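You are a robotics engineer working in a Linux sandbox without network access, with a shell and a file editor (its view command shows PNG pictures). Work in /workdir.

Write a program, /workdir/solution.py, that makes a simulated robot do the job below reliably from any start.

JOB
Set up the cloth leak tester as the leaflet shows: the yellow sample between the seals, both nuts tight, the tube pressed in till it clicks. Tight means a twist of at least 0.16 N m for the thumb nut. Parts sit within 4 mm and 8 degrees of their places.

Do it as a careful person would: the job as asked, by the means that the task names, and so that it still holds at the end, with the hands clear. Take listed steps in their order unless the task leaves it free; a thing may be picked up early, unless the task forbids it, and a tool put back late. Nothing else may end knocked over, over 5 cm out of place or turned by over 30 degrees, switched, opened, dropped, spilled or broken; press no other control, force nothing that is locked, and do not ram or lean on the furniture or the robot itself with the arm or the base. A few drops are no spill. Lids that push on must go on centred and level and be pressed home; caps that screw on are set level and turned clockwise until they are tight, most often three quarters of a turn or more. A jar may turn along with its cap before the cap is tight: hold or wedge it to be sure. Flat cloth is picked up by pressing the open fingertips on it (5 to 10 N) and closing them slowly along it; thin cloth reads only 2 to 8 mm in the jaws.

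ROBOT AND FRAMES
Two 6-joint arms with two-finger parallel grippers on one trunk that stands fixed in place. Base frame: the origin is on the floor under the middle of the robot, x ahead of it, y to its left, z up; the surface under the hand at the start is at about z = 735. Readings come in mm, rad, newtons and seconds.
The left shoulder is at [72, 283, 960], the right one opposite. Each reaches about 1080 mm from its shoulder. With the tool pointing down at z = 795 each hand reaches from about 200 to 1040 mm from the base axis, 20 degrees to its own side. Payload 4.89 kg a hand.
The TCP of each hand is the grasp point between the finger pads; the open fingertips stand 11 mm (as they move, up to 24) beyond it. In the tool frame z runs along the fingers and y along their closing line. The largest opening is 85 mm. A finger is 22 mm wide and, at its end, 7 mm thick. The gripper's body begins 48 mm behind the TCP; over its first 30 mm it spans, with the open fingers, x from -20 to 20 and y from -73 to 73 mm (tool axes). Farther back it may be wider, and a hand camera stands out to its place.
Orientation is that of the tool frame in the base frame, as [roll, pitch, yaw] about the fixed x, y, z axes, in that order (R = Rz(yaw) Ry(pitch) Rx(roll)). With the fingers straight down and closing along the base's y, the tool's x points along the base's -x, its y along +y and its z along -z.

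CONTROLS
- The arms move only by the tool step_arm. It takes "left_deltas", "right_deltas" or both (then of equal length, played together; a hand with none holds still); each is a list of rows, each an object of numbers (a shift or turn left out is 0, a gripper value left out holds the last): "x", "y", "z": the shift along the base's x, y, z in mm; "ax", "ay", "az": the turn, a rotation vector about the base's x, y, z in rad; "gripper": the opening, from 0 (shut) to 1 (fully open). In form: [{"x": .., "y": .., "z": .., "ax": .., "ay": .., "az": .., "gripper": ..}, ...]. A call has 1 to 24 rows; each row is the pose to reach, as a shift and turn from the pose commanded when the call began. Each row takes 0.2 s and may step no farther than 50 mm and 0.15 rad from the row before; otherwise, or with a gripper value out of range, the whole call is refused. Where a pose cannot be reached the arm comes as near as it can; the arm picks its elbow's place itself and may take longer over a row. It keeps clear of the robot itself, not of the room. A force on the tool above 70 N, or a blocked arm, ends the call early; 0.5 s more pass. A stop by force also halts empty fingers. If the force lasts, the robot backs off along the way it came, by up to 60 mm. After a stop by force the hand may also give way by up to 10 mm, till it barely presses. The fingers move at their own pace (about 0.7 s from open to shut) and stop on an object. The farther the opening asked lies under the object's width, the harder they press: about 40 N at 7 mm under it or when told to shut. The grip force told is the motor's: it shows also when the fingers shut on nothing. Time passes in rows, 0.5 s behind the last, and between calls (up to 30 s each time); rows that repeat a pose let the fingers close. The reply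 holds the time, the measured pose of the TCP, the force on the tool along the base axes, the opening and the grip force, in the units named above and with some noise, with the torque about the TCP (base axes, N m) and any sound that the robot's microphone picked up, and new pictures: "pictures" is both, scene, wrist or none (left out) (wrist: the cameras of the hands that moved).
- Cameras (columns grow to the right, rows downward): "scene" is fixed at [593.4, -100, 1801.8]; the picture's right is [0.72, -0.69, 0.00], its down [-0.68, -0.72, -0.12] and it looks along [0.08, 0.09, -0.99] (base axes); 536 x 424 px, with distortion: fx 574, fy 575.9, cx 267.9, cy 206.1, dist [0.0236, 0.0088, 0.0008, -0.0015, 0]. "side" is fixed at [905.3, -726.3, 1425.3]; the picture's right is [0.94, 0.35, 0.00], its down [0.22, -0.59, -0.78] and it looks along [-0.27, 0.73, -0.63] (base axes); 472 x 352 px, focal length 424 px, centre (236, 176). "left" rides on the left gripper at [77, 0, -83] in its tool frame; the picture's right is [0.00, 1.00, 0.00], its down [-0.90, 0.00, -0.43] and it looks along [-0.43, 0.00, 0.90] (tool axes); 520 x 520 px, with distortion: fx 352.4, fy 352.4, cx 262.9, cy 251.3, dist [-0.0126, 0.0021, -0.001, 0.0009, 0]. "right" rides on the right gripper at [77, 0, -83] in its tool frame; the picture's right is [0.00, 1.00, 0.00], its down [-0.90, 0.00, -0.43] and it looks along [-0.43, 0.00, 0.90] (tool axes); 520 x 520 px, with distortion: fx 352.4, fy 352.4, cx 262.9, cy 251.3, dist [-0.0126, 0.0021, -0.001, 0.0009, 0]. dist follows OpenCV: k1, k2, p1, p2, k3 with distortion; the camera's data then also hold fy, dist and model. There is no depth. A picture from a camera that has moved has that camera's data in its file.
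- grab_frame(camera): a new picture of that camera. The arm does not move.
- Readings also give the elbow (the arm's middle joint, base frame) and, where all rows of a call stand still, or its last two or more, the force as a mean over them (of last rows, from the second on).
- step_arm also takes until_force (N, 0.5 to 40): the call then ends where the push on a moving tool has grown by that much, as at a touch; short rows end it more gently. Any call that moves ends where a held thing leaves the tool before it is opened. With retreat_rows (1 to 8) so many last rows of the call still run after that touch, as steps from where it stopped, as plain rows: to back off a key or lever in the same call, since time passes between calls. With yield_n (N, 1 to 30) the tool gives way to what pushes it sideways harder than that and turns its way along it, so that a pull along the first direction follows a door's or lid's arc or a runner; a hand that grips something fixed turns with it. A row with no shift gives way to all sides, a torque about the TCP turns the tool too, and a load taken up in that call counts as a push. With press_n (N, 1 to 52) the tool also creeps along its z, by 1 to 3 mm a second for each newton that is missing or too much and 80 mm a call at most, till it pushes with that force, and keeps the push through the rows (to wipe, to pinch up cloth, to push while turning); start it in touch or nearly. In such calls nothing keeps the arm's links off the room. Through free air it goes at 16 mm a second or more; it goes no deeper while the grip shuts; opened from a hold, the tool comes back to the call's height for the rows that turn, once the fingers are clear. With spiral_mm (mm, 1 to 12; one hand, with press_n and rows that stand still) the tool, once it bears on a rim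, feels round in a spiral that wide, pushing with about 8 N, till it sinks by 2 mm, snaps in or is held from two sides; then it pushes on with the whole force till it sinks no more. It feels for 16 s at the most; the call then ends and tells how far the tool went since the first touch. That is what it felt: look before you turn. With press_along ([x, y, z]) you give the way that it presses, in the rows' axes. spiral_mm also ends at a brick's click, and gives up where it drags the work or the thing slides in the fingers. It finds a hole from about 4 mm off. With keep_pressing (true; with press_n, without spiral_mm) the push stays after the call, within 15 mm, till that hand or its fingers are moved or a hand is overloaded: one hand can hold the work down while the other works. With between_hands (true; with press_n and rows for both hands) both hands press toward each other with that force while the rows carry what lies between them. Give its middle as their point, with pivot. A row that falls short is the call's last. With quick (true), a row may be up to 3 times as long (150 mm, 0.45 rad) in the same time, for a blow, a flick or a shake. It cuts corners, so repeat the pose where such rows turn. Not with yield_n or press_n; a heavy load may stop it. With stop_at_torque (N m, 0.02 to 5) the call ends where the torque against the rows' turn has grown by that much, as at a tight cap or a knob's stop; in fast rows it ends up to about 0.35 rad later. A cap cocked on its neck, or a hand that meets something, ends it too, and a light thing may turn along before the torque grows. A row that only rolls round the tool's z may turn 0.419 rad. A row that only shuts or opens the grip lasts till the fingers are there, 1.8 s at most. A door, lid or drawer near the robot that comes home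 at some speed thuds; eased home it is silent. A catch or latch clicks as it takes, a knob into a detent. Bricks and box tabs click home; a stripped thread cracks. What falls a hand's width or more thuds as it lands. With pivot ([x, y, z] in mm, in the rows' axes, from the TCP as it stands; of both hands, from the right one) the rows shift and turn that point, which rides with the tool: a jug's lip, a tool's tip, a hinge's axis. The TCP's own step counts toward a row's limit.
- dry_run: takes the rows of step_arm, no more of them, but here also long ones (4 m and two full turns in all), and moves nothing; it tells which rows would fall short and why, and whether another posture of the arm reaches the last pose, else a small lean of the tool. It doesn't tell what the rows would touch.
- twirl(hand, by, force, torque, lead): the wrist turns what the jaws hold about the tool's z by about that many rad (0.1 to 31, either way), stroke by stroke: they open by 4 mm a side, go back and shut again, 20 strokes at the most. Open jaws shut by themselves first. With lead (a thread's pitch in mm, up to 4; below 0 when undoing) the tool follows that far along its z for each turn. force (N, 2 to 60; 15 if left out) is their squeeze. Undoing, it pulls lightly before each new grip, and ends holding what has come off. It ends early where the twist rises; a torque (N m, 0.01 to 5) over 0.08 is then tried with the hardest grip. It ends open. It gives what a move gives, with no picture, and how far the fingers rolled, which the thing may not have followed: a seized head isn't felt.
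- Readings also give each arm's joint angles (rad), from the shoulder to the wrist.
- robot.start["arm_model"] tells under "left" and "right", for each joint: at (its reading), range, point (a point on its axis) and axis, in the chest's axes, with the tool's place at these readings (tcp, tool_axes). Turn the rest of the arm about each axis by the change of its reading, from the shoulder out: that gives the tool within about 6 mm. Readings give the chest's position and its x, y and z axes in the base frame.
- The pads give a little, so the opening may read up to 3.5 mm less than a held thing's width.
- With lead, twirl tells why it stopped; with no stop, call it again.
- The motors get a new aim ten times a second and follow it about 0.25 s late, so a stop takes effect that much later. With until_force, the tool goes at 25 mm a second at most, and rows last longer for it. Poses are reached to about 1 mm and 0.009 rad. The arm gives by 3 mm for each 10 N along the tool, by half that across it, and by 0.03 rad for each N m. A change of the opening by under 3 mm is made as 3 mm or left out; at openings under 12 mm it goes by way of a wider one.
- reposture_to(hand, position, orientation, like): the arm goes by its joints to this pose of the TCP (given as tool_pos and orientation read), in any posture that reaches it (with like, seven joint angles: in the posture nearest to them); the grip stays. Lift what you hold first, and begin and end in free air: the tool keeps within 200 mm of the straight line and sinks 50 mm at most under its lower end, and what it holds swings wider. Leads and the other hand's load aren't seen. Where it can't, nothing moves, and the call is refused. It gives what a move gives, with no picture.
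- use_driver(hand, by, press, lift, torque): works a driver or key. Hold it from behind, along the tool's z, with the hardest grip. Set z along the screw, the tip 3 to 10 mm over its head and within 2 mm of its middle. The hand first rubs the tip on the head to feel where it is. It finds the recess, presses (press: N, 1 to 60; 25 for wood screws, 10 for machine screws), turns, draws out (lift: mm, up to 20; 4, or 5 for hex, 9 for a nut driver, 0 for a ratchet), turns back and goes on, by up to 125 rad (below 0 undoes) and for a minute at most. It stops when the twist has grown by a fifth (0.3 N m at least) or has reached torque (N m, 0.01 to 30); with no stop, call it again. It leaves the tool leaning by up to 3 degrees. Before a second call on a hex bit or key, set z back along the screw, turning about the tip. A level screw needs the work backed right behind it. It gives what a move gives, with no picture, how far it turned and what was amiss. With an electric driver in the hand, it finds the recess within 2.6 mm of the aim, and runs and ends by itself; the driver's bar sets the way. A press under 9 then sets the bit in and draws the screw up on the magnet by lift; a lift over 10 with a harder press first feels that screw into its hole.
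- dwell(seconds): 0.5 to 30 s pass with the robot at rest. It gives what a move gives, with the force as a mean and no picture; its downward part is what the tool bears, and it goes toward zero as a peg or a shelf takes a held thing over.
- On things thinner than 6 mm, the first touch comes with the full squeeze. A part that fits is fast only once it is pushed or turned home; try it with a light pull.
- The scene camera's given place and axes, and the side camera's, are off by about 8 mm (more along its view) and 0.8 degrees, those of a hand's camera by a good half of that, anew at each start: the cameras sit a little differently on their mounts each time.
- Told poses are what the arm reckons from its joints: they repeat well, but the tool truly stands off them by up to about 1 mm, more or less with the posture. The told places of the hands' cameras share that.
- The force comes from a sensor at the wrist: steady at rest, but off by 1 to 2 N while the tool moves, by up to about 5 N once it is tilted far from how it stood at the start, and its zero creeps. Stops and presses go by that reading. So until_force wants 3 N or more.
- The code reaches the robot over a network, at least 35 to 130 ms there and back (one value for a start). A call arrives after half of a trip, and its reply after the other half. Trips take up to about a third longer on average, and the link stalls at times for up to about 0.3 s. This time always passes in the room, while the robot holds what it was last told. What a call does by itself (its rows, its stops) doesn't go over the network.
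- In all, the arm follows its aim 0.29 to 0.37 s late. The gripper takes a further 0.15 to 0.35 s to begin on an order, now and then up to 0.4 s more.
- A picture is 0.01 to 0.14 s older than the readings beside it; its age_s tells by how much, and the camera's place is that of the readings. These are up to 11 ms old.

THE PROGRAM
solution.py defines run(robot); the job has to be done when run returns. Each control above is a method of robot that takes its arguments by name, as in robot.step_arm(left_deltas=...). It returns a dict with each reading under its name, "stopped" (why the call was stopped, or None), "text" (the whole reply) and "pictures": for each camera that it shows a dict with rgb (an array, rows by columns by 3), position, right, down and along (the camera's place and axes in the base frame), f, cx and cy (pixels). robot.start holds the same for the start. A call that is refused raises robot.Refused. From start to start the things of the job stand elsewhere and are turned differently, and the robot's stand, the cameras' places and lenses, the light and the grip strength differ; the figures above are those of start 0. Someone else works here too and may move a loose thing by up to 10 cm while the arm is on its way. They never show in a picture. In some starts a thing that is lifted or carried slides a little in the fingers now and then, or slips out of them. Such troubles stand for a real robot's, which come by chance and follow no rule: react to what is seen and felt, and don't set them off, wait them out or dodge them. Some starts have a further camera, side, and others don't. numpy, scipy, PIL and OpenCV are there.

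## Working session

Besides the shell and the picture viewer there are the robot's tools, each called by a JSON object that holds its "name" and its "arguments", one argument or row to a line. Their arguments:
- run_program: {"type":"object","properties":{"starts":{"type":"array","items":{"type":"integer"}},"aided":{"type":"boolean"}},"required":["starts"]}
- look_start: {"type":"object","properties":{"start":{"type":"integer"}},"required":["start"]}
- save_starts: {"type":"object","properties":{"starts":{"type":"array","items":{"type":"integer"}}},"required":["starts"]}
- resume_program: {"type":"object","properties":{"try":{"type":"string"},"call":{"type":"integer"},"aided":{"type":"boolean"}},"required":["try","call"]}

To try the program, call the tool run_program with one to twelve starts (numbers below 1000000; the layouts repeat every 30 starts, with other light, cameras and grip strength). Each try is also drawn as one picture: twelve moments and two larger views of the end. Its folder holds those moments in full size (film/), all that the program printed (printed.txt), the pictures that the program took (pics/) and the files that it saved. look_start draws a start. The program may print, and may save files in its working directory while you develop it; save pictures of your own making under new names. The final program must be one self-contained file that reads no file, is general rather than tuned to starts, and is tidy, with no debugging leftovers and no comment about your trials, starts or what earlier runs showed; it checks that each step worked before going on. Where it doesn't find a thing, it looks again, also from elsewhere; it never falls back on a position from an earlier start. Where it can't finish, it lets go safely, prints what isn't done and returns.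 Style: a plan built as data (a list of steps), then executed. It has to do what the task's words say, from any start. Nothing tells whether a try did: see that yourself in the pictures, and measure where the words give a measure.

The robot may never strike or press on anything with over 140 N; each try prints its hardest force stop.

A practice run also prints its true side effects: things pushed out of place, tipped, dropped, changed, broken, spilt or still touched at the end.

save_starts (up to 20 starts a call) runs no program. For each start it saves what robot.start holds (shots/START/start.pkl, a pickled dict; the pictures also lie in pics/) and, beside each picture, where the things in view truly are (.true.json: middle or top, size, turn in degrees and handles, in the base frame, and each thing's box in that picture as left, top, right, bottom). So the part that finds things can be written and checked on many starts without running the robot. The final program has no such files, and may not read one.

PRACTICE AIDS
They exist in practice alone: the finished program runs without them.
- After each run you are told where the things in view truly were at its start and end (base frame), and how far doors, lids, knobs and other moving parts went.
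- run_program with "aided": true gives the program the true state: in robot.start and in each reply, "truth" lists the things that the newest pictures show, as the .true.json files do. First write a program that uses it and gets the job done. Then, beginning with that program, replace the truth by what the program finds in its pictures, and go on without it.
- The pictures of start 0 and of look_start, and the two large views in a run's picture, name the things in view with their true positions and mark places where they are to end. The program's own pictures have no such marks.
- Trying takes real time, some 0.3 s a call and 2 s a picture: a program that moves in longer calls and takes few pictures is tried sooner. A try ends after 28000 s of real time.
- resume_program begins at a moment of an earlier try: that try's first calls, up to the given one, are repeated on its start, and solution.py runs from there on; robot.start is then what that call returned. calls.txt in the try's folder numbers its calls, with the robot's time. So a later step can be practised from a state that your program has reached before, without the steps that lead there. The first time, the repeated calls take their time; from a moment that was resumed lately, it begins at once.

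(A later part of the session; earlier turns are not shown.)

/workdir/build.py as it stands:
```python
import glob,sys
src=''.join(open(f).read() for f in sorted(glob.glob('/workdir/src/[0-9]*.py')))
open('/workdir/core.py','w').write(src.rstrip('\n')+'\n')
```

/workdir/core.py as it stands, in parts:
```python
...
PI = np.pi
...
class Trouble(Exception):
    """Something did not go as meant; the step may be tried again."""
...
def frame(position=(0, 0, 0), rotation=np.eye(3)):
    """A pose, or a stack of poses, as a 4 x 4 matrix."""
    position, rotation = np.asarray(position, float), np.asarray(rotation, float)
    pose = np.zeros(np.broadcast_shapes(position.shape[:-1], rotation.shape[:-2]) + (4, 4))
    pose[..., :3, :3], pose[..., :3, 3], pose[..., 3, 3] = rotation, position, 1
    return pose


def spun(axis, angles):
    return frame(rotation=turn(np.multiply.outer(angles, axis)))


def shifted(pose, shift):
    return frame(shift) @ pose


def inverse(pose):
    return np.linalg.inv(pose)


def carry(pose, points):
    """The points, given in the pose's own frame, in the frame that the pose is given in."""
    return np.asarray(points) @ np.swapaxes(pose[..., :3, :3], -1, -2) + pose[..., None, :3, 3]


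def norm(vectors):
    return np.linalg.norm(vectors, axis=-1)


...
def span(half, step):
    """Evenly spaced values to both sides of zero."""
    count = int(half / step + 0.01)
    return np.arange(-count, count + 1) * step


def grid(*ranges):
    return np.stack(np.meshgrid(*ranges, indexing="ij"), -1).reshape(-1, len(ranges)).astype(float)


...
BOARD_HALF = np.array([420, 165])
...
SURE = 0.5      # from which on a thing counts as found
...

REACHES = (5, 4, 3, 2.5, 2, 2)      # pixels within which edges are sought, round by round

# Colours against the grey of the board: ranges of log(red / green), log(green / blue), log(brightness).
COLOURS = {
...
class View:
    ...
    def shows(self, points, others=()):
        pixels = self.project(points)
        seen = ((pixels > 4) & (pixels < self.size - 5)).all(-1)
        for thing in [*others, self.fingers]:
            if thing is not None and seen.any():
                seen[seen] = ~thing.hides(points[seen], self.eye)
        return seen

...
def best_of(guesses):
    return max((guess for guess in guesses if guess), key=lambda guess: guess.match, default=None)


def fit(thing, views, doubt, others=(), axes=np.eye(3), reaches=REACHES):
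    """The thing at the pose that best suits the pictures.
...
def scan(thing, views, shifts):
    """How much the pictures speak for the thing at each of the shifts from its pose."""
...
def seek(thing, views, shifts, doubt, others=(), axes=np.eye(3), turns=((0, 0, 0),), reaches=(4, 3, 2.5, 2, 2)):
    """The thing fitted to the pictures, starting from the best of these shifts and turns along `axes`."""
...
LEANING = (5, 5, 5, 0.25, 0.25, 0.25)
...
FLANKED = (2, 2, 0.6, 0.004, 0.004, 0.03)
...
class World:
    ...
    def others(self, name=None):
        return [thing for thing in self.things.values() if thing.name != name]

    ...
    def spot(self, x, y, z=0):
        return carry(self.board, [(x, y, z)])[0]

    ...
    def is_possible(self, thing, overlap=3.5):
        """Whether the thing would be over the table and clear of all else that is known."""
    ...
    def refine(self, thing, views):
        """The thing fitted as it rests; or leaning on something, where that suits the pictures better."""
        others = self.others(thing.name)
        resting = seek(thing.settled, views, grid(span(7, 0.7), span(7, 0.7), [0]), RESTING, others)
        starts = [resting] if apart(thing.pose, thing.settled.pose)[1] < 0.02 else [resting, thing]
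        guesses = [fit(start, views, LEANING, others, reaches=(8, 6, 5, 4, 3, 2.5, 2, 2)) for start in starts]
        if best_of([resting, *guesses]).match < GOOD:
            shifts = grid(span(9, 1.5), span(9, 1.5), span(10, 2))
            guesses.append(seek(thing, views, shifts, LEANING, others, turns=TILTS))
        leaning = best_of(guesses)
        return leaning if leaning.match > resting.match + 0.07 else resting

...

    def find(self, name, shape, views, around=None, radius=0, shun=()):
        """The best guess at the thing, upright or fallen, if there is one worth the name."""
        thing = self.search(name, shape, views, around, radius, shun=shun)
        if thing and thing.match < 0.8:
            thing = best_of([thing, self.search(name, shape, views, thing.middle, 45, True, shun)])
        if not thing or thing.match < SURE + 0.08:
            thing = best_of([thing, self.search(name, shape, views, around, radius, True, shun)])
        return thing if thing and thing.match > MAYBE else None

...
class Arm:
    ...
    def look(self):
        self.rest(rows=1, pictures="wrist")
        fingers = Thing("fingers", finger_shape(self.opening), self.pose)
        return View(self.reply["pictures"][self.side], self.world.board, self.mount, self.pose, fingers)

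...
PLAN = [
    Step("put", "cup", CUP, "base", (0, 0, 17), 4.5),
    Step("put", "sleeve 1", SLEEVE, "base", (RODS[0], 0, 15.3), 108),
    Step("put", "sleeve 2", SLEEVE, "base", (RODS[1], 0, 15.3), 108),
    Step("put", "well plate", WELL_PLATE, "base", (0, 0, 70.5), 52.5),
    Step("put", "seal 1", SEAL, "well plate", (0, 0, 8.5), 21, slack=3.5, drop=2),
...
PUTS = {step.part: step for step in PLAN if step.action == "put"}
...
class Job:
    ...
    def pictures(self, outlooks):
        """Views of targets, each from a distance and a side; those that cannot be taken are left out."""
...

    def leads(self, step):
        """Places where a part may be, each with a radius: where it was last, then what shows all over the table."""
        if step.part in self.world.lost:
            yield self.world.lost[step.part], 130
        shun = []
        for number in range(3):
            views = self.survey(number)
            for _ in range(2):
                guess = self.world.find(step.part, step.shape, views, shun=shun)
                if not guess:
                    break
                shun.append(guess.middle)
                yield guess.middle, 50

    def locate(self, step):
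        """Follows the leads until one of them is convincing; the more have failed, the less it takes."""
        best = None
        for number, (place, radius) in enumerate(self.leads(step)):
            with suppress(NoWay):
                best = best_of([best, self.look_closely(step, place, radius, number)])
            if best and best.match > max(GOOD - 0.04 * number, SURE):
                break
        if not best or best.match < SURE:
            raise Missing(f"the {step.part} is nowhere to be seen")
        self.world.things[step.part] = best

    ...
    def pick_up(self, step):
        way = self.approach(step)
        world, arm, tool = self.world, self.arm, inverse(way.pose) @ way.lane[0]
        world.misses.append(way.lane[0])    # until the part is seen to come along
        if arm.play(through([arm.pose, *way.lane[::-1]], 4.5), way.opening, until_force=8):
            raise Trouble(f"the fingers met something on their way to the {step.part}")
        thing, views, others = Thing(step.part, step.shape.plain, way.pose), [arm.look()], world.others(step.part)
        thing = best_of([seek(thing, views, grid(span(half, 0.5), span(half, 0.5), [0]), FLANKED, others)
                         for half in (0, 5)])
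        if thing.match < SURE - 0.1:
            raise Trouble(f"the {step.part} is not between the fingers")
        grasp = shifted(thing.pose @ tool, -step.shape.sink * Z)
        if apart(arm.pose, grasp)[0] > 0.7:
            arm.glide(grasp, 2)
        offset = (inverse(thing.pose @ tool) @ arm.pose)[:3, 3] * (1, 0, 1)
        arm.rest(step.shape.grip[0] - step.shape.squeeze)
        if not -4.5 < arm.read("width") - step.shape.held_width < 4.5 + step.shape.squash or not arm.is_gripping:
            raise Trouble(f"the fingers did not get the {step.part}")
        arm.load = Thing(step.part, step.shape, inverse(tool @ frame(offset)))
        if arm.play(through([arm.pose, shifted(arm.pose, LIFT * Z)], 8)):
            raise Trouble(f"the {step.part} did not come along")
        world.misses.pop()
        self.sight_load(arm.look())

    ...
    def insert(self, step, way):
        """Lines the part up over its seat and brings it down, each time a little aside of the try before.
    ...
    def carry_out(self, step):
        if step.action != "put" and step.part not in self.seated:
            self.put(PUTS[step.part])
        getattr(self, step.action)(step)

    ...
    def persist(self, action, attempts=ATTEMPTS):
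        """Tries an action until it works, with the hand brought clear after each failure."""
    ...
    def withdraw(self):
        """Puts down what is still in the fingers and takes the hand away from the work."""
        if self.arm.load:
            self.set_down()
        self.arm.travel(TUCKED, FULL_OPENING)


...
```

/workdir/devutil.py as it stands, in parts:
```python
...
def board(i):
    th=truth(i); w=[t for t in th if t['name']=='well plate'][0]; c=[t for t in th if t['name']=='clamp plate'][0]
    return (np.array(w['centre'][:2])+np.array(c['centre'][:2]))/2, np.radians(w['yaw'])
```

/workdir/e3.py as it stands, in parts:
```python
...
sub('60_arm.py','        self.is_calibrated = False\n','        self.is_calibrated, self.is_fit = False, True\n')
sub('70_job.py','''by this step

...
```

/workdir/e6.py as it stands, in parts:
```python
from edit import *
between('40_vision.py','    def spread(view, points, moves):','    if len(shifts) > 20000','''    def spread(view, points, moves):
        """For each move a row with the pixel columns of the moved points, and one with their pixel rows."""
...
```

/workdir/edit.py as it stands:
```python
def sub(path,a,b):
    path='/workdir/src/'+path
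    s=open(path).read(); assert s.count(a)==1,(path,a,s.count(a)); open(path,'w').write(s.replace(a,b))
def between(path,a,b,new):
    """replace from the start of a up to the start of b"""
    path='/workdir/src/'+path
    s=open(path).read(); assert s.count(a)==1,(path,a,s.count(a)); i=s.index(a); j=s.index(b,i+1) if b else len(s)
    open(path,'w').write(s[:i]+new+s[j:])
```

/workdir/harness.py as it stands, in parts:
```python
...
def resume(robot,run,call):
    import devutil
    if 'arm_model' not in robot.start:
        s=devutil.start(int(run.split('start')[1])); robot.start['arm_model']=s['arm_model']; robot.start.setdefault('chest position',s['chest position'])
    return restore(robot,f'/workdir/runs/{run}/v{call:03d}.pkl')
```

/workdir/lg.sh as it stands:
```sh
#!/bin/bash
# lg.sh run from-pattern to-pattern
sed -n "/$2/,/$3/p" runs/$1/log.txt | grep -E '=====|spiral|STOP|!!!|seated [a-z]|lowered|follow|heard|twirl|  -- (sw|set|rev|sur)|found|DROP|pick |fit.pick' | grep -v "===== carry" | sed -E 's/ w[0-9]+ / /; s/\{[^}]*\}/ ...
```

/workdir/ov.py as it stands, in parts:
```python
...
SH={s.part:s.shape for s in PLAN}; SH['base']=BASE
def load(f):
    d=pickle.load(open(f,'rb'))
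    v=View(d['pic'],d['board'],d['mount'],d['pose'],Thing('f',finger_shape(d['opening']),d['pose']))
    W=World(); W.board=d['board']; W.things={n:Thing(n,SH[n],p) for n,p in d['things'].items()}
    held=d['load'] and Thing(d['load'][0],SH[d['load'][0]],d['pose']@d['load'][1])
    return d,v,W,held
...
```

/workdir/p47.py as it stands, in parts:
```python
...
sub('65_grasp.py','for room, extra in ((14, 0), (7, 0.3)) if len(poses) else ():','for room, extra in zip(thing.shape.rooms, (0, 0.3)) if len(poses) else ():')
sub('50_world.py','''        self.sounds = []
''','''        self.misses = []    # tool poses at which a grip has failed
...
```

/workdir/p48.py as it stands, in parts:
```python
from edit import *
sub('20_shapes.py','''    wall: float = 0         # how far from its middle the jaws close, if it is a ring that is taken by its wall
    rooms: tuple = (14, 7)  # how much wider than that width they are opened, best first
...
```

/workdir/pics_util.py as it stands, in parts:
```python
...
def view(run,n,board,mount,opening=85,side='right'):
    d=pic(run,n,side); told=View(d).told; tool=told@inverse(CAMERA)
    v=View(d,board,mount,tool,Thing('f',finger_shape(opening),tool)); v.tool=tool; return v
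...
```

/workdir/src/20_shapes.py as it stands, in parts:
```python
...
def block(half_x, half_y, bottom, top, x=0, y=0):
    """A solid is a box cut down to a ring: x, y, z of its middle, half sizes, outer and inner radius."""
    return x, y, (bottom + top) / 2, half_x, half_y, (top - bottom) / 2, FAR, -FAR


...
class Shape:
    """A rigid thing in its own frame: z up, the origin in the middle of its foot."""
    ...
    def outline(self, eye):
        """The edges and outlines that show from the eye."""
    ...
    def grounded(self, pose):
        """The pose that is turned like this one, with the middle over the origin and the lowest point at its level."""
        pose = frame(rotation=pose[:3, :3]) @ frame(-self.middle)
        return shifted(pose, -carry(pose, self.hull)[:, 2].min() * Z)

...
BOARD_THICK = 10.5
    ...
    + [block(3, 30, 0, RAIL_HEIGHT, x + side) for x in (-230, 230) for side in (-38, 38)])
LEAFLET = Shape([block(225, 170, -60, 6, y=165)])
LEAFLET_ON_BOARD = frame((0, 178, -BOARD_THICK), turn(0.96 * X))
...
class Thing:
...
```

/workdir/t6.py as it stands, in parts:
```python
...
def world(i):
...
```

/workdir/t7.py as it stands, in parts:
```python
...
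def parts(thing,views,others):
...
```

View /workdir/v/a.png

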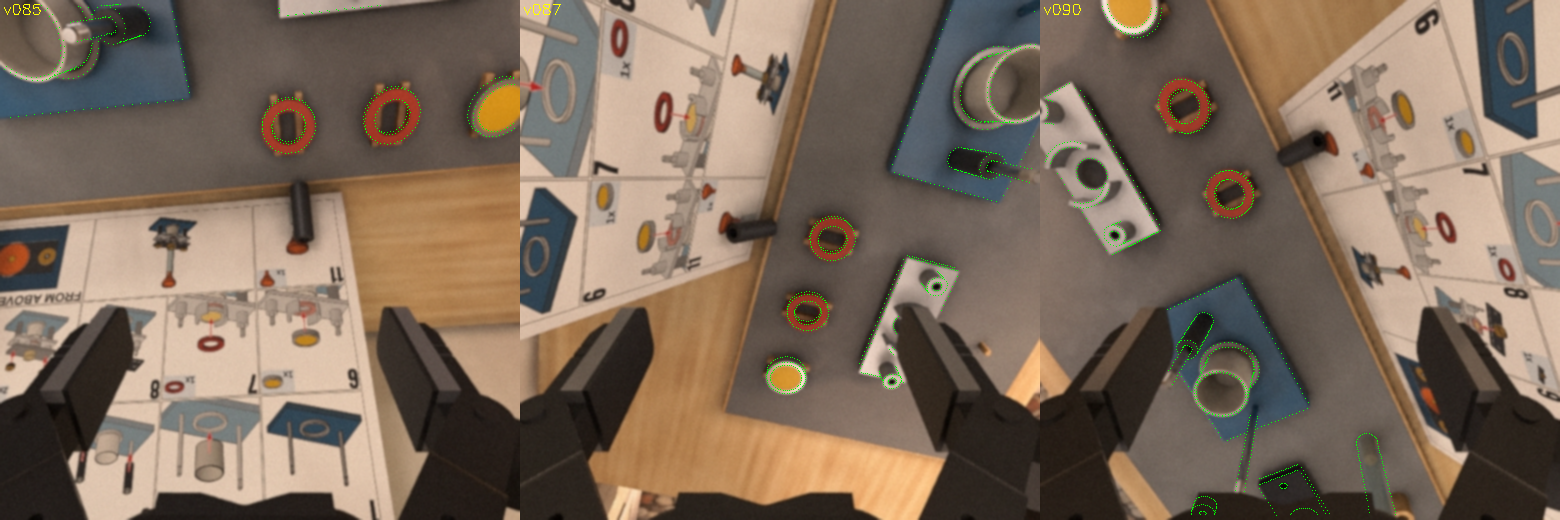

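```bash
cd /workdir && cp -r src src_v5 && cp core.py core_v5.py && cat > p49.py <<'EOF'
from edit import *
sub('70_job.py','''        thing, views, others = Thing(step.part, step.shape.plain, way.pose), [arm.look()], world.others(step.part)
        thing = best_of([seek(thing, views, grid(span(half, 0.5), span(half, 0.5), [0]), FLANKED, others)
                         for half in (0, 5)])
        if thing.match < SURE - 0.1:
            raise Trouble(f"the {step.part} is not between the fingers")
''','''        thing, view, others = Thing(step.part, step.shape.plain, way.pose), arm.look(), world.others(step.part)
        if view.shows(view.outline(thing)[0], others).mean() > 0.15:    # else the grip alone has to tell
            thing = best_of([seek(thing, [view], grid(span(half, 0.5), span(half, 0.5), [0]), FLANKED, others)
                             for half in (0, 5)])
            if thing.match < SURE - 0.1:
                raise Trouble(f"the {step.part} is not between the fingers")
''')
sub('50_world.py','''    def find(self, name''','''    def search_propped(self, name, shape, views, around=None, radius=0, shun=()):
        """Looks for a thing that leans on the leaflet, with its foot on the board or in the gap behind it."""
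        face = self.board @ LEAFLET_ON_BOARD @ frame(LEAFLET_THICK * Z)
        normal, across, guesses = face[:3, 2], self.board[:3, 1], []
        feet = carry(self.board, grid(span(LEAFLET.half[0], 1.5), [0], np.linspace(-BOARD_THICK, 0, 4)))
        tilts = np.arange(0.15, PI if shape.reversible else 2 * PI, 0.15)
        for yaw, tilt in product(PI / 2 + span(1.2, 0.2), tilts):
            rest = shape.grounded(self.board @ spun(Z, yaw) @ spun(Y, tilt))
            gaps = (feet - face[:3, 3]) @ normal + (carry(rest, shape.hull) @ normal).min()
            places = feet - np.outer(gaps / (across @ normal), across)
            wanted = np.full(len(places), True) if around is None else norm(places[:, :2] - around[:2]) < radius
            for place in shun:
                wanted &= norm(places[:, :2] - place[:2]) > 25
            if wanted.any():
                places = places[wanted]
                score = scan(Thing(name, shape, shifted(rest, places[0])), views, places - places[0])
                guesses.append((score.max(), Thing(name, shape, shifted(rest, places[score.argmax()]))))
        chosen = [thing for score, thing in sorted(guesses, key=lambda guess: -guess[0])[:5] if score > 0.12]
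        chosen = [fit(thing, views, LEANING, self.others(name), reaches=WIDE_REACHES) for thing in chosen]
        return best_of(thing for thing in chosen if self.is_possible(thing, 8))

    def find(self, name''')
sub('50_world.py','others, reaches=(8, 6, 5, 4, 3, 2.5, 2, 2))','others, reaches=WIDE_REACHES)')
sub('40_vision.py','''round by round
''','''round by round
WIDE_REACHES = (8, 6) + REACHES
''')
sub('20_shapes.py','''LEAFLET = Shape([block(225, 170, -60, 6, y=165)])''','''LEAFLET_THICK = 3
LEAFLET = Shape([block(225, 170, -60, LEAFLET_THICK + 3, y=165)])''')
EOF
python3 p49.py && python3 build.py && cat > t46.py <<'EOF'
import sys,time
from ov import *
np.set_printoptions(suppress=True,precision=1)
run=sys.argv[1]; calls=sys.argv[3:]
L=[load(f'runs/{run}/v{int(c):03d}.pkl') for c in calls]; views=[l[1] for l in L]; W=L[-1][2]
for part in (sys.argv[2].split(',') if sys.argv[2]!='all' else ['cup','sleeve 2','well plate','seal 2','hoop','clamp plate','nut 2','tube','funnel']):
    t0=time.time(); t=W.search_propped(part,SH[part],views)
    if t:
        lf=inverse(W.board@LEAFLET_ON_BOARD)@t.pose
        print(part,'%.2f'%t.match,t.middle,carry(inverse(W.board),[t.middle])[0],'tilt %.0f'%np.degrees(t.tilt),'over leaflet %.1f'%carry(lf,t.shape.hull)[:,2].min(),'low %.1f'%carry(inverse(W.board)@t.pose,t.shape.hull)[:,2].min(),'%.1fs'%(time.time()-t0))
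    else: print(part,None,'%.1fs'%(time.time()-t0))
EOF
export OMP_NUM_THREADS=1; python3 t46.py 029_start263 all 85 87 90; grep -n -A22 -m1 "  -- survey" runs/029_start263/log.txt | grep pictures | cut -c1-30;  awk '/DROP/{f=1} f' runs/029_start263/log.txt | grep -E "pictures|survey" | cut -c1-20 | head -30 | tr '\n' ';'
```

```text
5-4 t14 w12 1r {'pictures': 'w
7-6 t18 w15 1r {'pictures': 'w
9-8 t21 w18 1r {'pictures': 'w
11-10 t25 w21 1r {'pictures': 
13-12 t30 w26 1r {'pictures': 
15-14 t35 w30 1r {'pictures': 
17-16 t40 w33 1r {'pictures': 
19-18 t44 w37 1r {'pictures': 
21-20 t50 w42 1r {'pictures': 
85 t242 w400 1r {'pi;87 t247 w404 1r {'pi;90 t256 w410 1r {'pi;  -- survey;92 t270 w427 1r {'pi;94 t274 w430 1r {'pi;96 t277 w432 1r {'pi;98 t281 w435 1r {'pi;  -- survey;100 t301 w461 1r {'p;102 t304 w464 1r {'p;104 t308 w466 1r {'p;106 t311 w469 1r {'p;108 t314 w471 1r {'p;110 t318 w474 1r {'p;112 t321 w477 1r {'p;114 t324 w479 1r {'p;116 t328 w481 1r {'p;118 t331 w484 1r {'p;  -- survey;120 t367 w535 1r {'p;122 t370 w538 1r {'p;124 t373 w540 1r {'p;126 t377 w543 1r {'p;129 t397 w568 1r {'p;131 t403 w571 1r {'p;134 t412 w577 1r {'p;  -- survey;136 t423 w590 1r {'p;138 t427 w593 1r {'p;Traceback (most recent call last):
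  File "/workdir/p49.py", line 2, in <module>
    sub('70_job.py','''        thing, views, others = Thing(step.part, step.shape.plain, way.pose), [arm.look()], world.others(step.part)
    ~~~^^^^^^^^^^^^^^^^^^^^^^^^^^^^^^^^^^^^^^^^^^^^^^^^^^^^^^^^^^^^^^^^^^^^^^^^^^^^^^^^^^^^^^^^^^^^^^^^^^^^^^^^^^^^^^^^^^^^^^^^^^^^^^^^^^
            thing = best_of([seek(thing, views, grid(span(half, 0.5), span(half, 0.5), [0]), FLANKED, others)
            ^^^^^^^^^^^^^^^^^^^^^^^^^^^^^^^^^^^^^^^^^^^^^^^^^^^^^^^^^^^^^^^^^^^^^^^^^^^^^^^^^^^^^^^^^^^^^^^^^
    ...<8 lines>...
                    raise Trouble(f"the {step.part} is not between the fingers")
                    ^^^^^^^^^^^^^^^^^^^^^^^^^^^^^^^^^^^^^^^^^^^^^^^^^^^^^^^^^^^^
    ''')
    ^^^^
  File "/workdir/edit.py", line 3, in sub
    s=open(path).read(); assert s.count(a)==1,(path,a,s.count(a)); open(path,'w').write(s.replace(a,b))
                                ^^^^^^^^^^^^^
AssertionError: ('/workdir/src/70_job.py', '        thing, views, others = Thing(step.part, step.shape.plain, way.pose), [arm.look()], world.others(step.part)\n        thing = best_of([seek(thing, views, grid(span(half, 0.5), span(half, 0.5), [0]), FLANKED, others)\n                         for half in (0, 5)])\n        if thing.match < SURE - 0.1:\n            raise Trouble(f"the {step.part} is not between the fingers")\n', 0)
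python3.13: can't open file '/workdir/t46.py': [Errno 2] No such file or directory
```

```bash
cd /workdir && ls -la src && cat build.py edit.py && grep -n "not between" src/* && diff -rq src src_v5
```

```text
total 120
drwxr-xr-x  2 agent agent  4096 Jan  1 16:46 .
drwxr-xr-x 14 agent agent  4096 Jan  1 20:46 ..
-rw-r--r--  1 agent agent  2818 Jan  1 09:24 10_geometry.py
-rw-r--r--  1 agent agent 13370 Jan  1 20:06 20_shapes.py
-rw-r--r--  1 agent agent  5590 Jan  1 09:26 30_body.py
-rw-r--r--  1 agent agent 15907 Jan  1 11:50 40_vision.py
-rw-r--r--  1 agent agent  8894 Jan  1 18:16 50_world.py
-rw-r--r--  1 agent agent 13331 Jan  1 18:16 60_arm.py
-rw-r--r--  1 agent agent  5732 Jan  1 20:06 65_grasp.py
-rw-r--r--  1 agent agent  2133 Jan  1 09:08 70_job.py
-rw-r--r--  1 agent agent 25728 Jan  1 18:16 80_run.py
import glob,sys
src=''.join(open(f).read() for f in sorted(glob.glob('/workdir/src/[0-9]*.py')))
open('/workdir/core.py','w').write(src.rstrip('\n')+'\n')
def sub(path,a,b):
    path='/workdir/src/'+path
    s=open(path).read(); assert s.count(a)==1,(path,a,s.count(a)); open(path,'w').write(s.replace(a,b))
def between(path,a,b,new):
    """replace from the start of a up to the start of b"""
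    path='/workdir/src/'+path
    s=open(path).read(); assert s.count(a)==1,(path,a,s.count(a)); i=s.index(a); j=s.index(b,i+1) if b else len(s)
    open(path,'w').write(s[:i]+new+s[j:])
src/80_run.py:281:            raise Trouble(f"the {step.part} is not between the fingers")
```

```bash
cd /workdir && sed -i "s/sub('70_job.py'/sub('80_run.py'/" p49.py && python3 p49.py && python3 build.py && cat > t46.py <<'EOF'
import sys,time
from ov import *
np.set_printoptions(suppress=True,precision=1)
run=sys.argv[1]; calls=sys.argv[3:]
L=[load(f'runs/{run}/v{int(c):03d}.pkl') for c in calls]; views=[l[1] for l in L]; W=L[-1][2]
for part in (sys.argv[2].split(',') if sys.argv[2]!='all' else ['cup','sleeve 2','well plate','seal 2','hoop','clamp plate','nut 2','tube','funnel']):
    t0=time.time(); t=W.search_propped(part,SH[part],views)
    if t:
        lf=inverse(W.board@LEAFLET_ON_BOARD)@t.pose
        print(part,'%.2f'%t.match,t.middle,carry(inverse(W.board),[t.middle])[0],'tilt %.0f'%np.degrees(t.tilt),'over leaflet %.1f'%carry(lf,t.shape.hull)[:,2].min(),'low %.1f'%carry(inverse(W.board)@t.pose,t.shape.hull)[:,2].min(),'%.1fs'%(time.time()-t0))
    else: print(part,None,'%.1fs'%(time.time()-t0))
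EOF
export OMP_NUM_THREADS=1; python3 t46.py 029_start263 all 85 87 90; echo; python3 t46.py 029_start263 all 92 94 96 98; echo;  python3 t46.py 029_start263 all 100 102 104 106 108 110 112 114 116 118
```

```text
cup 0.54 [ 982.6 -135.   767.5] [140.1 156.   23. ] tilt 91 over leaflet 4.6 low -2.3 4.3s
sleeve 2 0.69 [783.  101.1 766.3] [-168.   181.4   21.7] tilt 34 over leaflet 5.9 low -6.3 1.0s
well plate 0.31 [ 992.5 -139.6  805.6] [150.4 159.6  61.1] tilt 86 over leaflet 2.3 low -12.0 4.4s
seal 2 None 0.4s
hoop None 0.4s
clamp plate 0.59 [1080.3 -154.2  807.5] [222.7 211.5  63. ] tilt 116 over leaflet -0.1 low -2.0 2.8s
nut 2 0.52 [ 995.8 -125.6  745.8] [142.8 171.9   1.3] tilt 86 over leaflet 1.2 low -13.3 2.7s
tube 0.55 [ 997.8 -119.1  820.2] [139.7 177.9  75.7] tilt 8 over leaflet 0.2 low -0.3 2.1s
funnel None 1.2s

cup 0.74 [845.   14.9 777.7] [-63.2 164.4  33.1] tilt 123 over leaflet 4.5 low -0.1 4.8s
sleeve 2 0.63 [782.7 100.4 767.6] [-167.7  180.7   23. ] tilt 34 over leaflet 6.9 low -5.1 1.5s
well plate 0.51 [833.2  -1.3 806.6] [-60.1 144.6  62.1] tilt 59 over leaflet 1.4 low -7.8 6.0s
seal 2 None 0.5s
hoop None 0.5s
clamp plate 0.55 [838.6  -4.3 799.1] [-54.1 146.3  54.6] tilt 59 over leaflet -1.8 low -14.3 3.7s
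nut 2 0.49 [732.4 130.6 746.9] [-224.6  166.4    2.4] tilt 57 over leaflet 0.8 low -11.6 2.5s
tube 0.51 [836.3 -12.2 817.4] [-50.1 139.1  72.8] tilt 34 over leaflet 5.3 low 3.9 3.4s
funnel None 2.0s

cup 0.50 [ 961.1 -110.4  766.1] [107.5 158.   21.6] tilt 80 over leaflet 1.2 low -7.0 5.7s
sleeve 2 0.69 [783.  101.2 766.2] [-168.1  181.4   21.6] tilt 35 over leaflet 6.1 low -6.3 2.5s
well plate 0.32 [943.4 -95.8 809.2] [ 84.7 155.9  64.6] tilt 77 over leaflet 1.6 low -9.1 6.9s
seal 2 None 0.7s
hoop None 0.8s
clamp plate 0.27 [1007.5 -164.   811.9] [178.2 153.1  67.4] tilt 103 over leaflet 0.8 low -2.3 4.8s
nut 2 0.68 [922.3 -58.  750.4] [ 43.1 167.7   5.9] tilt 85 over leaflet 2.9 low -8.7 4.1s
tube 0.47 [ 982.3 -122.1  819.6] [130.8 164.9  75. ] tilt 8 over leaflet 1.5 low -1.0 3.9s
funnel None 1.5s
```

```bash
cd /workdir && cat > p50.py <<'EOF'
from edit import *
between('50_world.py','    def search_propped','    def find(self, name','''    def search_propped(self, name, shape, views, around, radius):
        """Looks for a thing that leans on the leaflet, with its foot on the board or in the gap behind it."""
        face = self.board @ LEAFLET_ON_BOARD @ frame(LEAFLET_THICK * Z)
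        normal, along, across = face[:3, 2], *self.board[:3, :2].T
        feet = carry(self.board, grid(span(LEAFLET.half[0], 1.5), [0], np.linspace(-BOARD_THICK, 0, 4)))
        feet, guesses = feet[np.abs((feet - around) @ along) < radius], []
        tilts = np.arange(0.15, PI if shape.reversible else 2 * PI, 0.15)
        for yaw, tilt in product(PI / 2 + span(1.2, 0.2), tilts) if len(feet) else ():
            rest = shape.grounded(self.board @ spun(Z, yaw) @ spun(Y, tilt))
            gaps = (feet - face[:3, 3]) @ normal + (carry(rest, shape.hull) @ normal).min()
            places = feet - np.outer(gaps / (across @ normal), across)
            score = scan(Thing(name, shape, shifted(rest, places[0])), views, places - places[0])
            guesses.append((score.max(), Thing(name, shape, shifted(rest, places[score.argmax()]))))
        chosen = [fit(thing, views, LEANING, self.others(name), reaches=WIDE_REACHES)
                  for score, thing in sorted(guesses, key=lambda guess: -guess[0])[:5] if score > 0.12]
        return best_of(thing for thing in chosen if self.is_possible(thing, 8))

''')
sub('80_run.py','''    def leads(self, step):''','''    def look_at_leaflet(self, step, radius=130):
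        """The best guess at a part that has fallen against the leaflet, on the stretch where it was lost."""
        world = self.world
        foot = world.spot(carry(inverse(world.board), [world.lost[step.part]])[0, 0], BOARD_HALF[1])
        views = self.pictures([(foot, 200 + radius, yaw, 0) for yaw in (0, 1.9, -1.9)])
        return world.search_propped(step.part, step.shape, views, foot, radius)

    def leads(self, step):''')
sub('80_run.py','''        """Follows the leads until one of them is convincing; the more have failed, the less it takes."""
''','''        """Follows the leads until one of them is convincing; the more have failed, the less it takes.

        The leaflet comes last, as its print can be mistaken for parts.
        """
''')
sub('80_run.py','''        if not best or best.match < SURE:
            raise Missing''','''        if (not best or best.match < SURE) and step.part in self.world.lost:
            best = self.look_at_leaflet(step)
        if not best or best.match < SURE:
            raise Missing''')
EOF
python3 p50.py && python3 build.py && awk 'length>120' core.py; cat dev_solution.py; sed -n 1,30p exp_seal.py; grep -n "" runs/029_start263/calls.txt | sed -n 80,88p
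```

```text
import sys; sys.path.insert(0,'/workdir')
import core, harness
def run(robot):
    core.run(harness.install(robot))
import sys; sys.path.insert(0,'/workdir')
import core, harness
from core import *
def run(robot):
    job=harness.resume(robot,'021_start161',104); step=PUTS['seal 1']; arm=job.arm
    V=[(1.2,21,18),(1.2,12,10),(1.2,17,14.5),(1.2,21,18)]; res={}
    for k in range(44):
        v=SEAL.sink,SEAL.squeeze,SEAL.squash=V[k%4]
        try:
            if step.part not in job.world.things: job.locate(step)
            job.pick_up(step)
            w=arm.read('width'); f=arm.read('grasp_force'); seen=arm.held
            if k==0: print('closing axis',(job.world.board[:3,:3].T@arm.pose[:3,1]).round(2))
            p=arm.pose
            arm.play(through([p,shifted(p,[0,-12,0]),p,shifted(p,-(LIFT-1.5)*Z)],8))
            r='%.0f/%.0f'%(w,f)
            job.world.things[step.part],arm.load=arm.held,None
            arm.rest(58); arm.rise(90)
        except Trouble as e:
            r='X:'+str(e)[-22:]; job.recover()
        res.setdefault(v,[]).append(r)
    for v in res: print(v,*res[v])
80:80 227.6 s step_arm
81:81 231.6 s step_arm
82:82 233.3 s step_arm
83:83 236.5 s step_arm
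84:84 240.7 s step_arm
85:85 241.6 s step_arm
86:86 246.2 s step_arm
87:87 247.0 s step_arm
88:88 251.2 s step_arm
```

```bash
cd /workdir && cat src/60_arm.py
```

```text
# ------------------------------------------------------------------------------------------ motion

TUCKED = np.array([0, -0.5, 1.9, 1.4, PI / 2, 0])
PARKED = np.array([-1.75, -0.1, 0.95, 0.85, PI / 2, 0])
HEADROOM = 165      # the empty hand stays this high over the board, clear even of what was moved unseen
LOW_CARRY = 50      # a part is carried this low where the way is clear, so that it cannot fall far


def pointing(yaw, tilt=0):
    """Fingers down and leaning by `tilt` toward the heading `yaw`, with the camera behind them."""
    return spun(Z, yaw) @ spun(Y, -tilt) @ DOWN


def blend(start, end, shares):
    shares = np.asarray(shares)[:, None]
    rotation = turn(shares * turn_of(end[:3, :3] @ start[:3, :3].T)) @ start[:3, :3]
    return frame(start[:3, 3] + shares * (end[:3, 3] - start[:3, 3]), rotation)


def eased(length):
    """Shares of a way of so many full rows, with gentle first and last rows."""
    speeds = np.ones(int(np.ceil(length)) + 2)
    speeds[[0, -2, -1]] = 0.5, 0.5, 0.2
    speeds = np.r_[speeds, [0.15]]
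    return np.cumsum(speeds) / speeds.sum()


def through(poses, pace):
    """Rows that lead from the first pose through the others, by at most `pace` mm a row."""
    legs = []
    for start, end in zip(poses, poses[1:]):
        distance, angle = apart(start, end)
        count = max(int(np.ceil(max(distance / pace, angle / 0.05) - 0.05)), 1)
        legs.append(blend(start, end, np.arange(1, count + 1) / count))
    return np.concatenate(legs)


class Arm:
    """One arm with its gripper and camera. Every move starts from the pose that was last measured."""

    def __init__(self, robot, side, world):
        self.robot, self.side, self.world = robot, side, world
        self.reply = robot.start
        self.linkage = Linkage(robot.start["arm_model"][side], np.array(robot.start["chest position"]))
        self.mount = np.eye(4)
        self.load = None        # the thing in the fingers, with its pose in the tool frame
        self.is_calibrated, self.is_fit = False, True
        _, (centres,), radii = self.linkage.forward(PARKED[None])
        balls = [*zip(centres, radii + 30), (self.linkage.shoulder, 130)]
        mirrored = Shape([barrel(r, z - r, z + r, x=x, y=-y) for (x, y, z), r in balls])
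        self.neighbour = Thing("parked arm", mirrored, np.eye(4))

    def read(self, name):
        return np.array(self.reply[f"{self.side}_{name}"], float)

    @property
    def pose(self):
        return frame(self.read("tool_pos"), Rotation.from_euler("xyz", self.read("orientation")).as_matrix())

    @property
    def joints(self):
        return np.delete(self.read("joint angles"), 2)

    @property
    def opening(self):
        return int(np.clip(np.round(self.read("width")), 0, FULL_OPENING))

    @property
    def held(self):
        return self.load.at(self.pose @ self.load.pose)

    @property
    def is_gripping(self):
        return self.read("grasp_force") > 2

    def command(self, control, **arguments):
        try:
            self.reply = getattr(self.robot, control)(**arguments)
        except self.robot.Refused as refusal:
            raise Trouble(f"{control} was refused: {refusal}") from refusal
        self.world.sounds += [line for line in self.reply["text"].splitlines() if line.startswith("heard")]
        if self.load and (not self.is_gripping or "left the tool" in (self.reply["stopped"] or "")):
            dropped, self.load = self.held, None
            self.world.lose(dropped)
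            raise Trouble(f"the {dropped.name} slipped out of the fingers")
        return self.reply

    def rows(self, poses, opening=None):
        here, rows = self.pose, []
        for pose in poses:
            change = np.r_[pose[:3, 3] - here[:3, 3], turn_of(pose[:3, :3] @ here[:3, :3].T)]
            rows.append(dict(zip(("x", "y", "z", "ax", "ay", "az"), map(float, change))))
            if opening is not None:
                rows[-1]["gripper"] = float(np.clip(opening / FULL_OPENING, 0, 1))
        return {f"{self.side}_deltas": rows}

    def play(self, poses, opening=None, **options):
        """Runs through the poses. Tells why it stopped early, if it did."""
        for part in np.array_split(poses, -(-len(poses) // 24)):
            if self.command("step_arm", **self.rows(part, opening), **options)["stopped"]:
                return self.reply["stopped"]
            if "press_n" not in options and apart(self.pose, part[-1])[0] > 9:
                return "the arm fell short"
        return None

    def glide(self, pose, pace=25, opening=None, **options):
        """Goes straight to the pose, by at most `pace` mm a row. Tells why it stopped early, if it did."""
        distance, angle = apart(self.pose, pose)
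        return self.play(blend(self.pose, pose, eased(max(distance / pace, angle / 0.1))), opening, **options)

    def rest(self, opening=None, rows=3, **options):
        """Stands still, so that the arm settles and the fingers get to their opening."""
        return self.play([self.pose] * rows, opening, **options)

    def rise(self, height):
        """Goes straight up by that much, or as far as the arm reaches."""
        poses = shifted(self.pose, np.outer(np.linspace(0, height, 13), Z))
        return self.glide(poses[max(np.append(self.linkage.joints(poses)[1], False).argmin() - 1, 0)], 10)

    def look(self):
        self.rest(rows=1, pictures="wrist")
        fingers = Thing("fingers", finger_shape(self.opening), self.pose)
        return View(self.reply["pictures"][self.side], self.world.board, self.mount, self.pose, fingers)

    def gaps(self, joints, opening, obstacles, load=None, reach=30):
        """For each row of joint angles, the gaps from the balls of arm, hand and load to the obstacles."""
        tools, centres, radii = self.linkage.forward(joints)
        balls = hand_balls(int(opening))
        if load is not None:
            hull = carry(load.pose, load.shape.hull)
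            balls = np.vstack([balls, np.c_[hull, np.zeros(len(hull))]])
        centres, radii = np.concatenate([centres, carry(tools, balls[:, :3])], 1), np.r_[radii, balls[:, 3]]
        gaps = np.full(centres.shape[:2], float(reach))
        radii = np.broadcast_to(radii, gaps.shape)
        for thing in [*obstacles, self.neighbour]:
            near = thing.is_near(centres, radii + reach)
            gaps[near] = np.minimum(gaps[near], thing.distance(centres[near]) - radii[near])
        return gaps, radii[0]

    def rate(self, lanes, openings, obstacles):
        """What it costs to lead the hand along each lane of poses; infinite where that cannot be done."""
        joints, within = self.linkage.joints(lanes.reshape(-1, 4, 4))
        joints, costs = joints.reshape(len(lanes), -1, 6), np.full(len(lanes), np.inf)
        able = within.reshape(len(lanes), -1).all(1) & (np.ptp(joints, axis=1).max(1) < 1)
        if able.any():
            joints = joints[able]
            strain = np.maximum(0.6 - joints[..., 2].min(1), 0) + np.maximum(np.abs(joints[:, 0, 5]) - 2.6, 0) / 2
            strain += 0.9 * angle_between(lanes[able, 0, :3, 2], -Z) ** 3
            costs[able] = strain + 0.03 * np.abs(joints[:, -1] - self.joints).max(1)
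            for miss in self.world.misses:
                change = np.abs(inverse(miss) @ lanes[:, 0])
                costs += 0.3 * ((norm(change[:, :3, 3]) < 15) & (change[:, 1, 1] > 0.85) & (change[:, 2, 2] > 0.97))
            for opening, stops in zip(openings, (joints, joints[:, :1])):
                gaps, radii = self.gaps(stops.reshape(-1, 6), opening, obstacles, reach=16)
                gaps = gaps.reshape(len(joints), -1, len(radii)).min(1)
                crowding = np.exp(-np.maximum(gaps, 0) / np.where(radii > 0, 5, 1.5))
                costs[able] += np.where(gaps.min(1) > 0.5, 0.15 * crowding.max(1) + 0.002 * crowding.sum(1), np.inf)
        return costs

    def climb(self, joints, height, draw_in=0):
        """Joint angles that lead straight up until hand and load are that high, and then toward the shoulder."""
        pose = self.linkage.forward(joints[None])[0][0]
        points = hand_balls(0)[:, :3]
        if self.load:
            points = np.vstack([points, carry(self.load.pose, self.load.shape.hull)])
        inward = unit((self.linkage.shoulder - pose[:3, 3]) * (1, 1, 0))
        ups = np.linspace(0, max(height - carry(pose, points)[:, 2].min(), 0), 7)[1:]
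        steps = [joints]
        for up, least in [(up, 0) for up in ups] + [(ups[-1], least) for least in range(50, draw_in, 50)]:
            choices, within = self.linkage.joints(shifted(pose, up * Z + np.outer(np.arange(least, 300, 5), inward)))
            steps += list(choices[within & (np.abs(choices[:, 5] - joints[5]) < 1)][:1])
        return steps

    def route(self, goal, opening):
        """Joint angles, close together, that lead to the goal over whatever is or may be on the table."""
        start, board = self.linkage.joints(self.pose[None])[0][0], self.world.board[2, 3]
        heights = board + np.arange(LOW_CARRY if self.load else HEADROOM, 480, 30)
        tucks = [TUCKED + end * (1, 0, 0, 0, 0, 1) for end in (start, goal)]
        routes = [[start, goal]] if apart(*self.linkage.forward(np.array([start, goal]))[0])[0] < 60 else []
        if np.abs([start, goal] - PARKED).max(1).min() > 0.1:
            routes += [self.climb(start, height) + self.climb(goal, height)[::-1] for height in heights]
        routes += [self.climb(start, board + 270, draw_in) + tucks + self.climb(goal, board + 270, draw_in)[::-1]
                   for draw_in in (0, 200)]
        obstacles = self.world.obstacles(self.load and self.load.name)
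        best = (-FAR, None)
        for route in routes:
            legs = zip(route, route[1:])
            path = np.vstack([np.linspace(a, b, 2 + int(np.abs(a - b).max() / 0.015)) for a, b in legs])
            gaps = self.gaps(path, opening, obstacles, self.load)[0].min(1)
            gone = np.r_[0, np.cumsum(np.abs(np.diff(path, axis=0)).max(1))]
            wanted = np.minimum(22, np.minimum(gaps[0] - 2 + 40 * gone, gaps[-1] - 2 + 40 * (gone[-1] - gone)))
            if (gaps - wanted).min() >= 0:
                return path
            if gaps.min() > min(3, gaps[0] - 2, gaps[-1] - 2):
                best = max(best, ((gaps - wanted).min(), path), key=lambda pair: pair[0])
        if best[1] is None:
            raise NoWay("there is no clear way for the arm")
        return best[1]

    def travel(self, goal, opening=None):
        """Goes through free air to a tool pose or to joint angles."""
        if goal.ndim == 2:
            (goal,), (within,) = self.linkage.joints(goal[None])
            if not within:
                raise NoWay("a pose is out of reach")
        path = self.route(goal, max(self.opening, opening or 0))
        poses = self.linkage.forward(path)[0]
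        distances, angles = apart(poses[1:], poses[:-1])
        lengths = np.r_[0, np.cumsum(np.maximum(distances / (20 if self.load else 42), angles / 0.125) + 1e-9)]
        path = np.stack([np.interp(eased(lengths[-1]) * lengths[-1], lengths, joint) for joint in path.T], 1)
        stopped = self.play(self.linkage.forward(path)[0], opening)
        if stopped:
            raise Trouble(f"the arm was stopped on its way: {stopped}")

    def convey(self, goal):
        """Carries the load to a tool pose: as far as it can low and over bare board, and only then up and in."""
        start, end = self.held.middle, self.load.at(goal @ self.load.pose).middle
        low = self.world.board[2, 3] + LOW_CARRY - carry(goal @ self.load.pose, self.load.shape.hull)[:, 2].min()
        shifts = grid(span(150, 30), span(150, 30), [min(low, 0)])
        corners, risk = [start, end + shifts, end + shifts * (1, 1, 0), end], 0
        for a, b, weight in zip(corners, corners[1:], (1, 2, 2)):
            room = self.world.room(np.linspace(a + 0 * b, b + 0 * a, 20), self.load.name) - self.load.shape.half[1]
            risk = risk + weight * norm(b - a) * (1 + 5 * np.clip(1.3 - room / 35, 0, 1).mean(0))
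        gates, within = self.linkage.joints(shifted(goal, shifts))
        within &= self.gaps(gates, self.opening, self.world.obstacles(self.load.name), self.load)[0].min(1) > 22
        best = np.where(within, risk, np.inf).argmin()
        if within[best] and norm(end - start) > 130 and norm(shifts[best]) > 40:
            with suppress(NoWay):
                self.travel(gates[best])
        self.travel(goal)

    def outlook(self, target, distance, wish):
        """Joint angles at which the camera looks at the target, turned as nearly as wished as it can be."""
        tools = pointing(*grid(np.radians(np.arange(0, 360, 10)), np.radians(np.arange(-40, 51, 5))).T)
        tools[:, :3, 3] = target - carry(tools @ CAMERA, [distance * unit(np.array([0, -0.15, 1]))])[:, 0]
        joints, within = self.linkage.joints(tools)
        costs = apart(tools, wish)[1] + 0.02 * np.abs(joints - self.joints).max(1)
        choices = joints[[i for i in np.argsort(costs) if within[i]][:200]]
        if len(choices):
            choices = choices[self.gaps(choices, FULL_OPENING, self.world.obstacles())[0].min(1) > 25]
        if not len(choices):
            raise NoWay("the camera cannot be brought there")
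        return choices[0]
```

```bash
cd /workdir && cat > solution.py <<'EOF'
import sys; sys.path.insert(0,'/workdir')
import core, harness
from core import *
def run(robot):
    job=harness.resume(robot,'029_start263',80); step=PUTS['sleeve 2']
    job.arm.load=None; job.world.things.pop(step.part,None); job.world.lost[step.part]=job.world.spot(-150,165,78)
    job.persist(lambda a: job.carry_out(step))
    job.withdraw()
EOF
```

```text
(no output)
```

{"name": "resume_program", "arguments": {
  "try": "029_start263",
  "call": 83
}}

```text
start 263: the program ran to its end; ended at 613 s after 103 calls; force stops 0; side effects: none; picture: runs/030_start263/film.png
truly, at the start (base frame, mm): drip cup middle [422.0, 50.0, 769.0], turned -111.0 degrees; leg sleeve middle [661.0, -248.0, 773.0], turned 117.0 degrees; leg sleeve middle [634.0, 217.0, 773.0], turned 20.0 degrees; well plate middle [612.0, 18.0, 769.0], turned -45.0 degrees; seal ring middle [735.0, 42.0, 757.0], turned -45.0 degrees; seal ring middle [675.0, 103.0, 757.0], turned -45.0 degrees; cloth sample hoop middle [615.0, 163.0, 758.0], turned -45.0 degrees; clamp plate middle [937.0, -308.0, 766.0], turned -45.0 degrees; funnel middle [1085.0, -317.0, 776.0], turned -14.0 degrees; thumb nut middle [817.0, -343.0, 753.0], turned -45.0 degrees; thumb nut middle [868.0, -408.0, 753.0], turned 163.0 degrees; sight tube middle [972.0, -187.0, 821.0], turned -45.0 degrees; tester leaflet middle [969.0, 49.0, 868.0], turned -45.0 degrees; grey work board middle [774.0, -145.0, 753.0], turned -45.0 degrees; tester base middle [788.0, -131.0, 807.0], turned -45.0 degrees
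truly, at the end (base frame, mm): drip cup middle [788.0, -131.0, 785.0], turned -141.0 degrees; leg sleeve middle [748.0, -90.0, 789.0], turned 162.0 degrees; leg sleeve middle [829.0, -172.0, 789.0], turned -44.0 degrees; well plate middle [612.0, 18.0, 769.0], turned -45.0 degrees; seal ring middle [735.0, 42.0, 757.0], turned -45.0 degrees; seal ring middle [675.0, 103.0, 757.0], turned -45.0 degrees; cloth sample hoop middle [615.0, 163.0, 758.0], turned -45.0 degrees; clamp plate middle [937.0, -308.0, 766.0], turned -45.0 degrees; funnel middle [1085.0, -317.0, 776.0], turned -14.0 degrees; thumb nut middle [817.0, -343.0, 753.0], turned -45.0 degrees; thumb nut middle [868.0, -408.0, 753.0], turned 163.0 degrees; sight tube middle [972.0, -187.0, 821.0], turned -45.0 degrees
```

```bash
cd /workdir && ./lg.sh 030_start263 'found' zzzz | head -40; cat > solution.py <<'EOF'
import sys; sys.path.insert(0,'/workdir')
import core, harness
from core import *
def run(robot):
    job=harness.resume(robot,'029_start262',223); step=PUTS['seal 2']
    for step in PLAN[6:8]: job.persist(lambda a: job.carry_out(step))
    job.withdraw()
EOF
```

```text
 found 0.35 [-162.3 103.9 9.3] tilt 90
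 -- survey
 found None
 found None
 -- survey
 -- survey
 -- swap
 pick left cost 1.7 hand tilt 15 hold tilt 20
 follow sleeve 2 0.83 [-168.1 182.7 21.5] tilt 35
 pick left cost 2.1 hand tilt 15 hold tilt 20
 fit[pick_up] sleeve 2 0.44 tool deg [ 0.2 -0. -0.7]
 fit[pick_up] sleeve 2 0.55 tool deg [ 0.1 0. -0.3]
99L t602 24r err [-0.7 0.1 7.2] z 818.4 w 17.6 23.2 STOP row 23 (left hand): force 
 lowered to [57.54 -0. 16.49]
 seated sleeve 2 0.77 [-0.3 0.3]
```

{"name": "resume_program", "arguments": {
  "try": "029_start262",
  "call": 223
}}

```text
start 262: the program ran to its end; ended at 773 s after 48 calls; force stops 0; side effects: none; picture: runs/031_start262/film.png
truly, at the start (base frame, mm): drip cup middle [591.0, -88.0, 769.0], turned -59.0 degrees; leg sleeve middle [660.0, -207.0, 773.0], turned 112.0 degrees; leg sleeve middle [564.0, -17.0, 773.0], turned 63.0 degrees; well plate middle [576.0, 53.0, 769.0], turned -45.0 degrees; seal ring middle [700.0, 78.0, 757.0], turned -45.0 degrees; seal ring middle [640.0, 138.0, 757.0], turned -45.0 degrees; cloth sample hoop middle [580.0, 198.0, 758.0], turned -45.0 degrees; clamp plate middle [902.0, -272.0, 766.0], turned -45.0 degrees; funnel middle [1042.0, -276.0, 776.0], turned 7.0 degrees; thumb nut middle [781.0, -308.0, 753.0], turned -45.0 degrees; thumb nut middle [831.0, -357.0, 753.0], turned -45.0 degrees; sight tube middle [937.0, -152.0, 821.0], turned -45.0 degrees; grey work board middle [739.0, -110.0, 753.0], turned -45.0 degrees; tester base middle [753.0, -95.0, 807.0], turned -45.0 degrees; tester leaflet middle [939.0, 83.0, 868.0], turned -45.0 degrees
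truly, at the end (base frame, mm): drip cup middle [753.0, -96.0, 785.0], turned -5.0 degrees; leg sleeve middle [712.0, -55.0, 789.0], turned 127.0 degrees; leg sleeve middle [794.0, -137.0, 789.0], turned 91.0 degrees; well plate middle [754.0, -96.0, 832.0], turned -45.0 degrees; seal ring middle [753.0, -97.0, 843.0], turned -160.0 degrees; seal ring middle [753.0, -96.0, 828.0], turned -75.0 degrees; cloth sample hoop middle [754.0, -96.0, 835.0], turned -115.0 degrees; clamp plate middle [753.0, -96.0, 859.0], turned -45.0 degrees; funnel middle [1042.0, -277.0, 776.0], turned 7.0 degrees; thumb nut middle [781.0, -308.0, 753.0], turned -45.0 degrees; thumb nut middle [831.0, -357.0, 753.0], turned -45.0 degrees; sight tube middle [937.0, -152.0, 821.0], turned -45.0 degrees
t683 Trouble: there is no clear way for the arm
```

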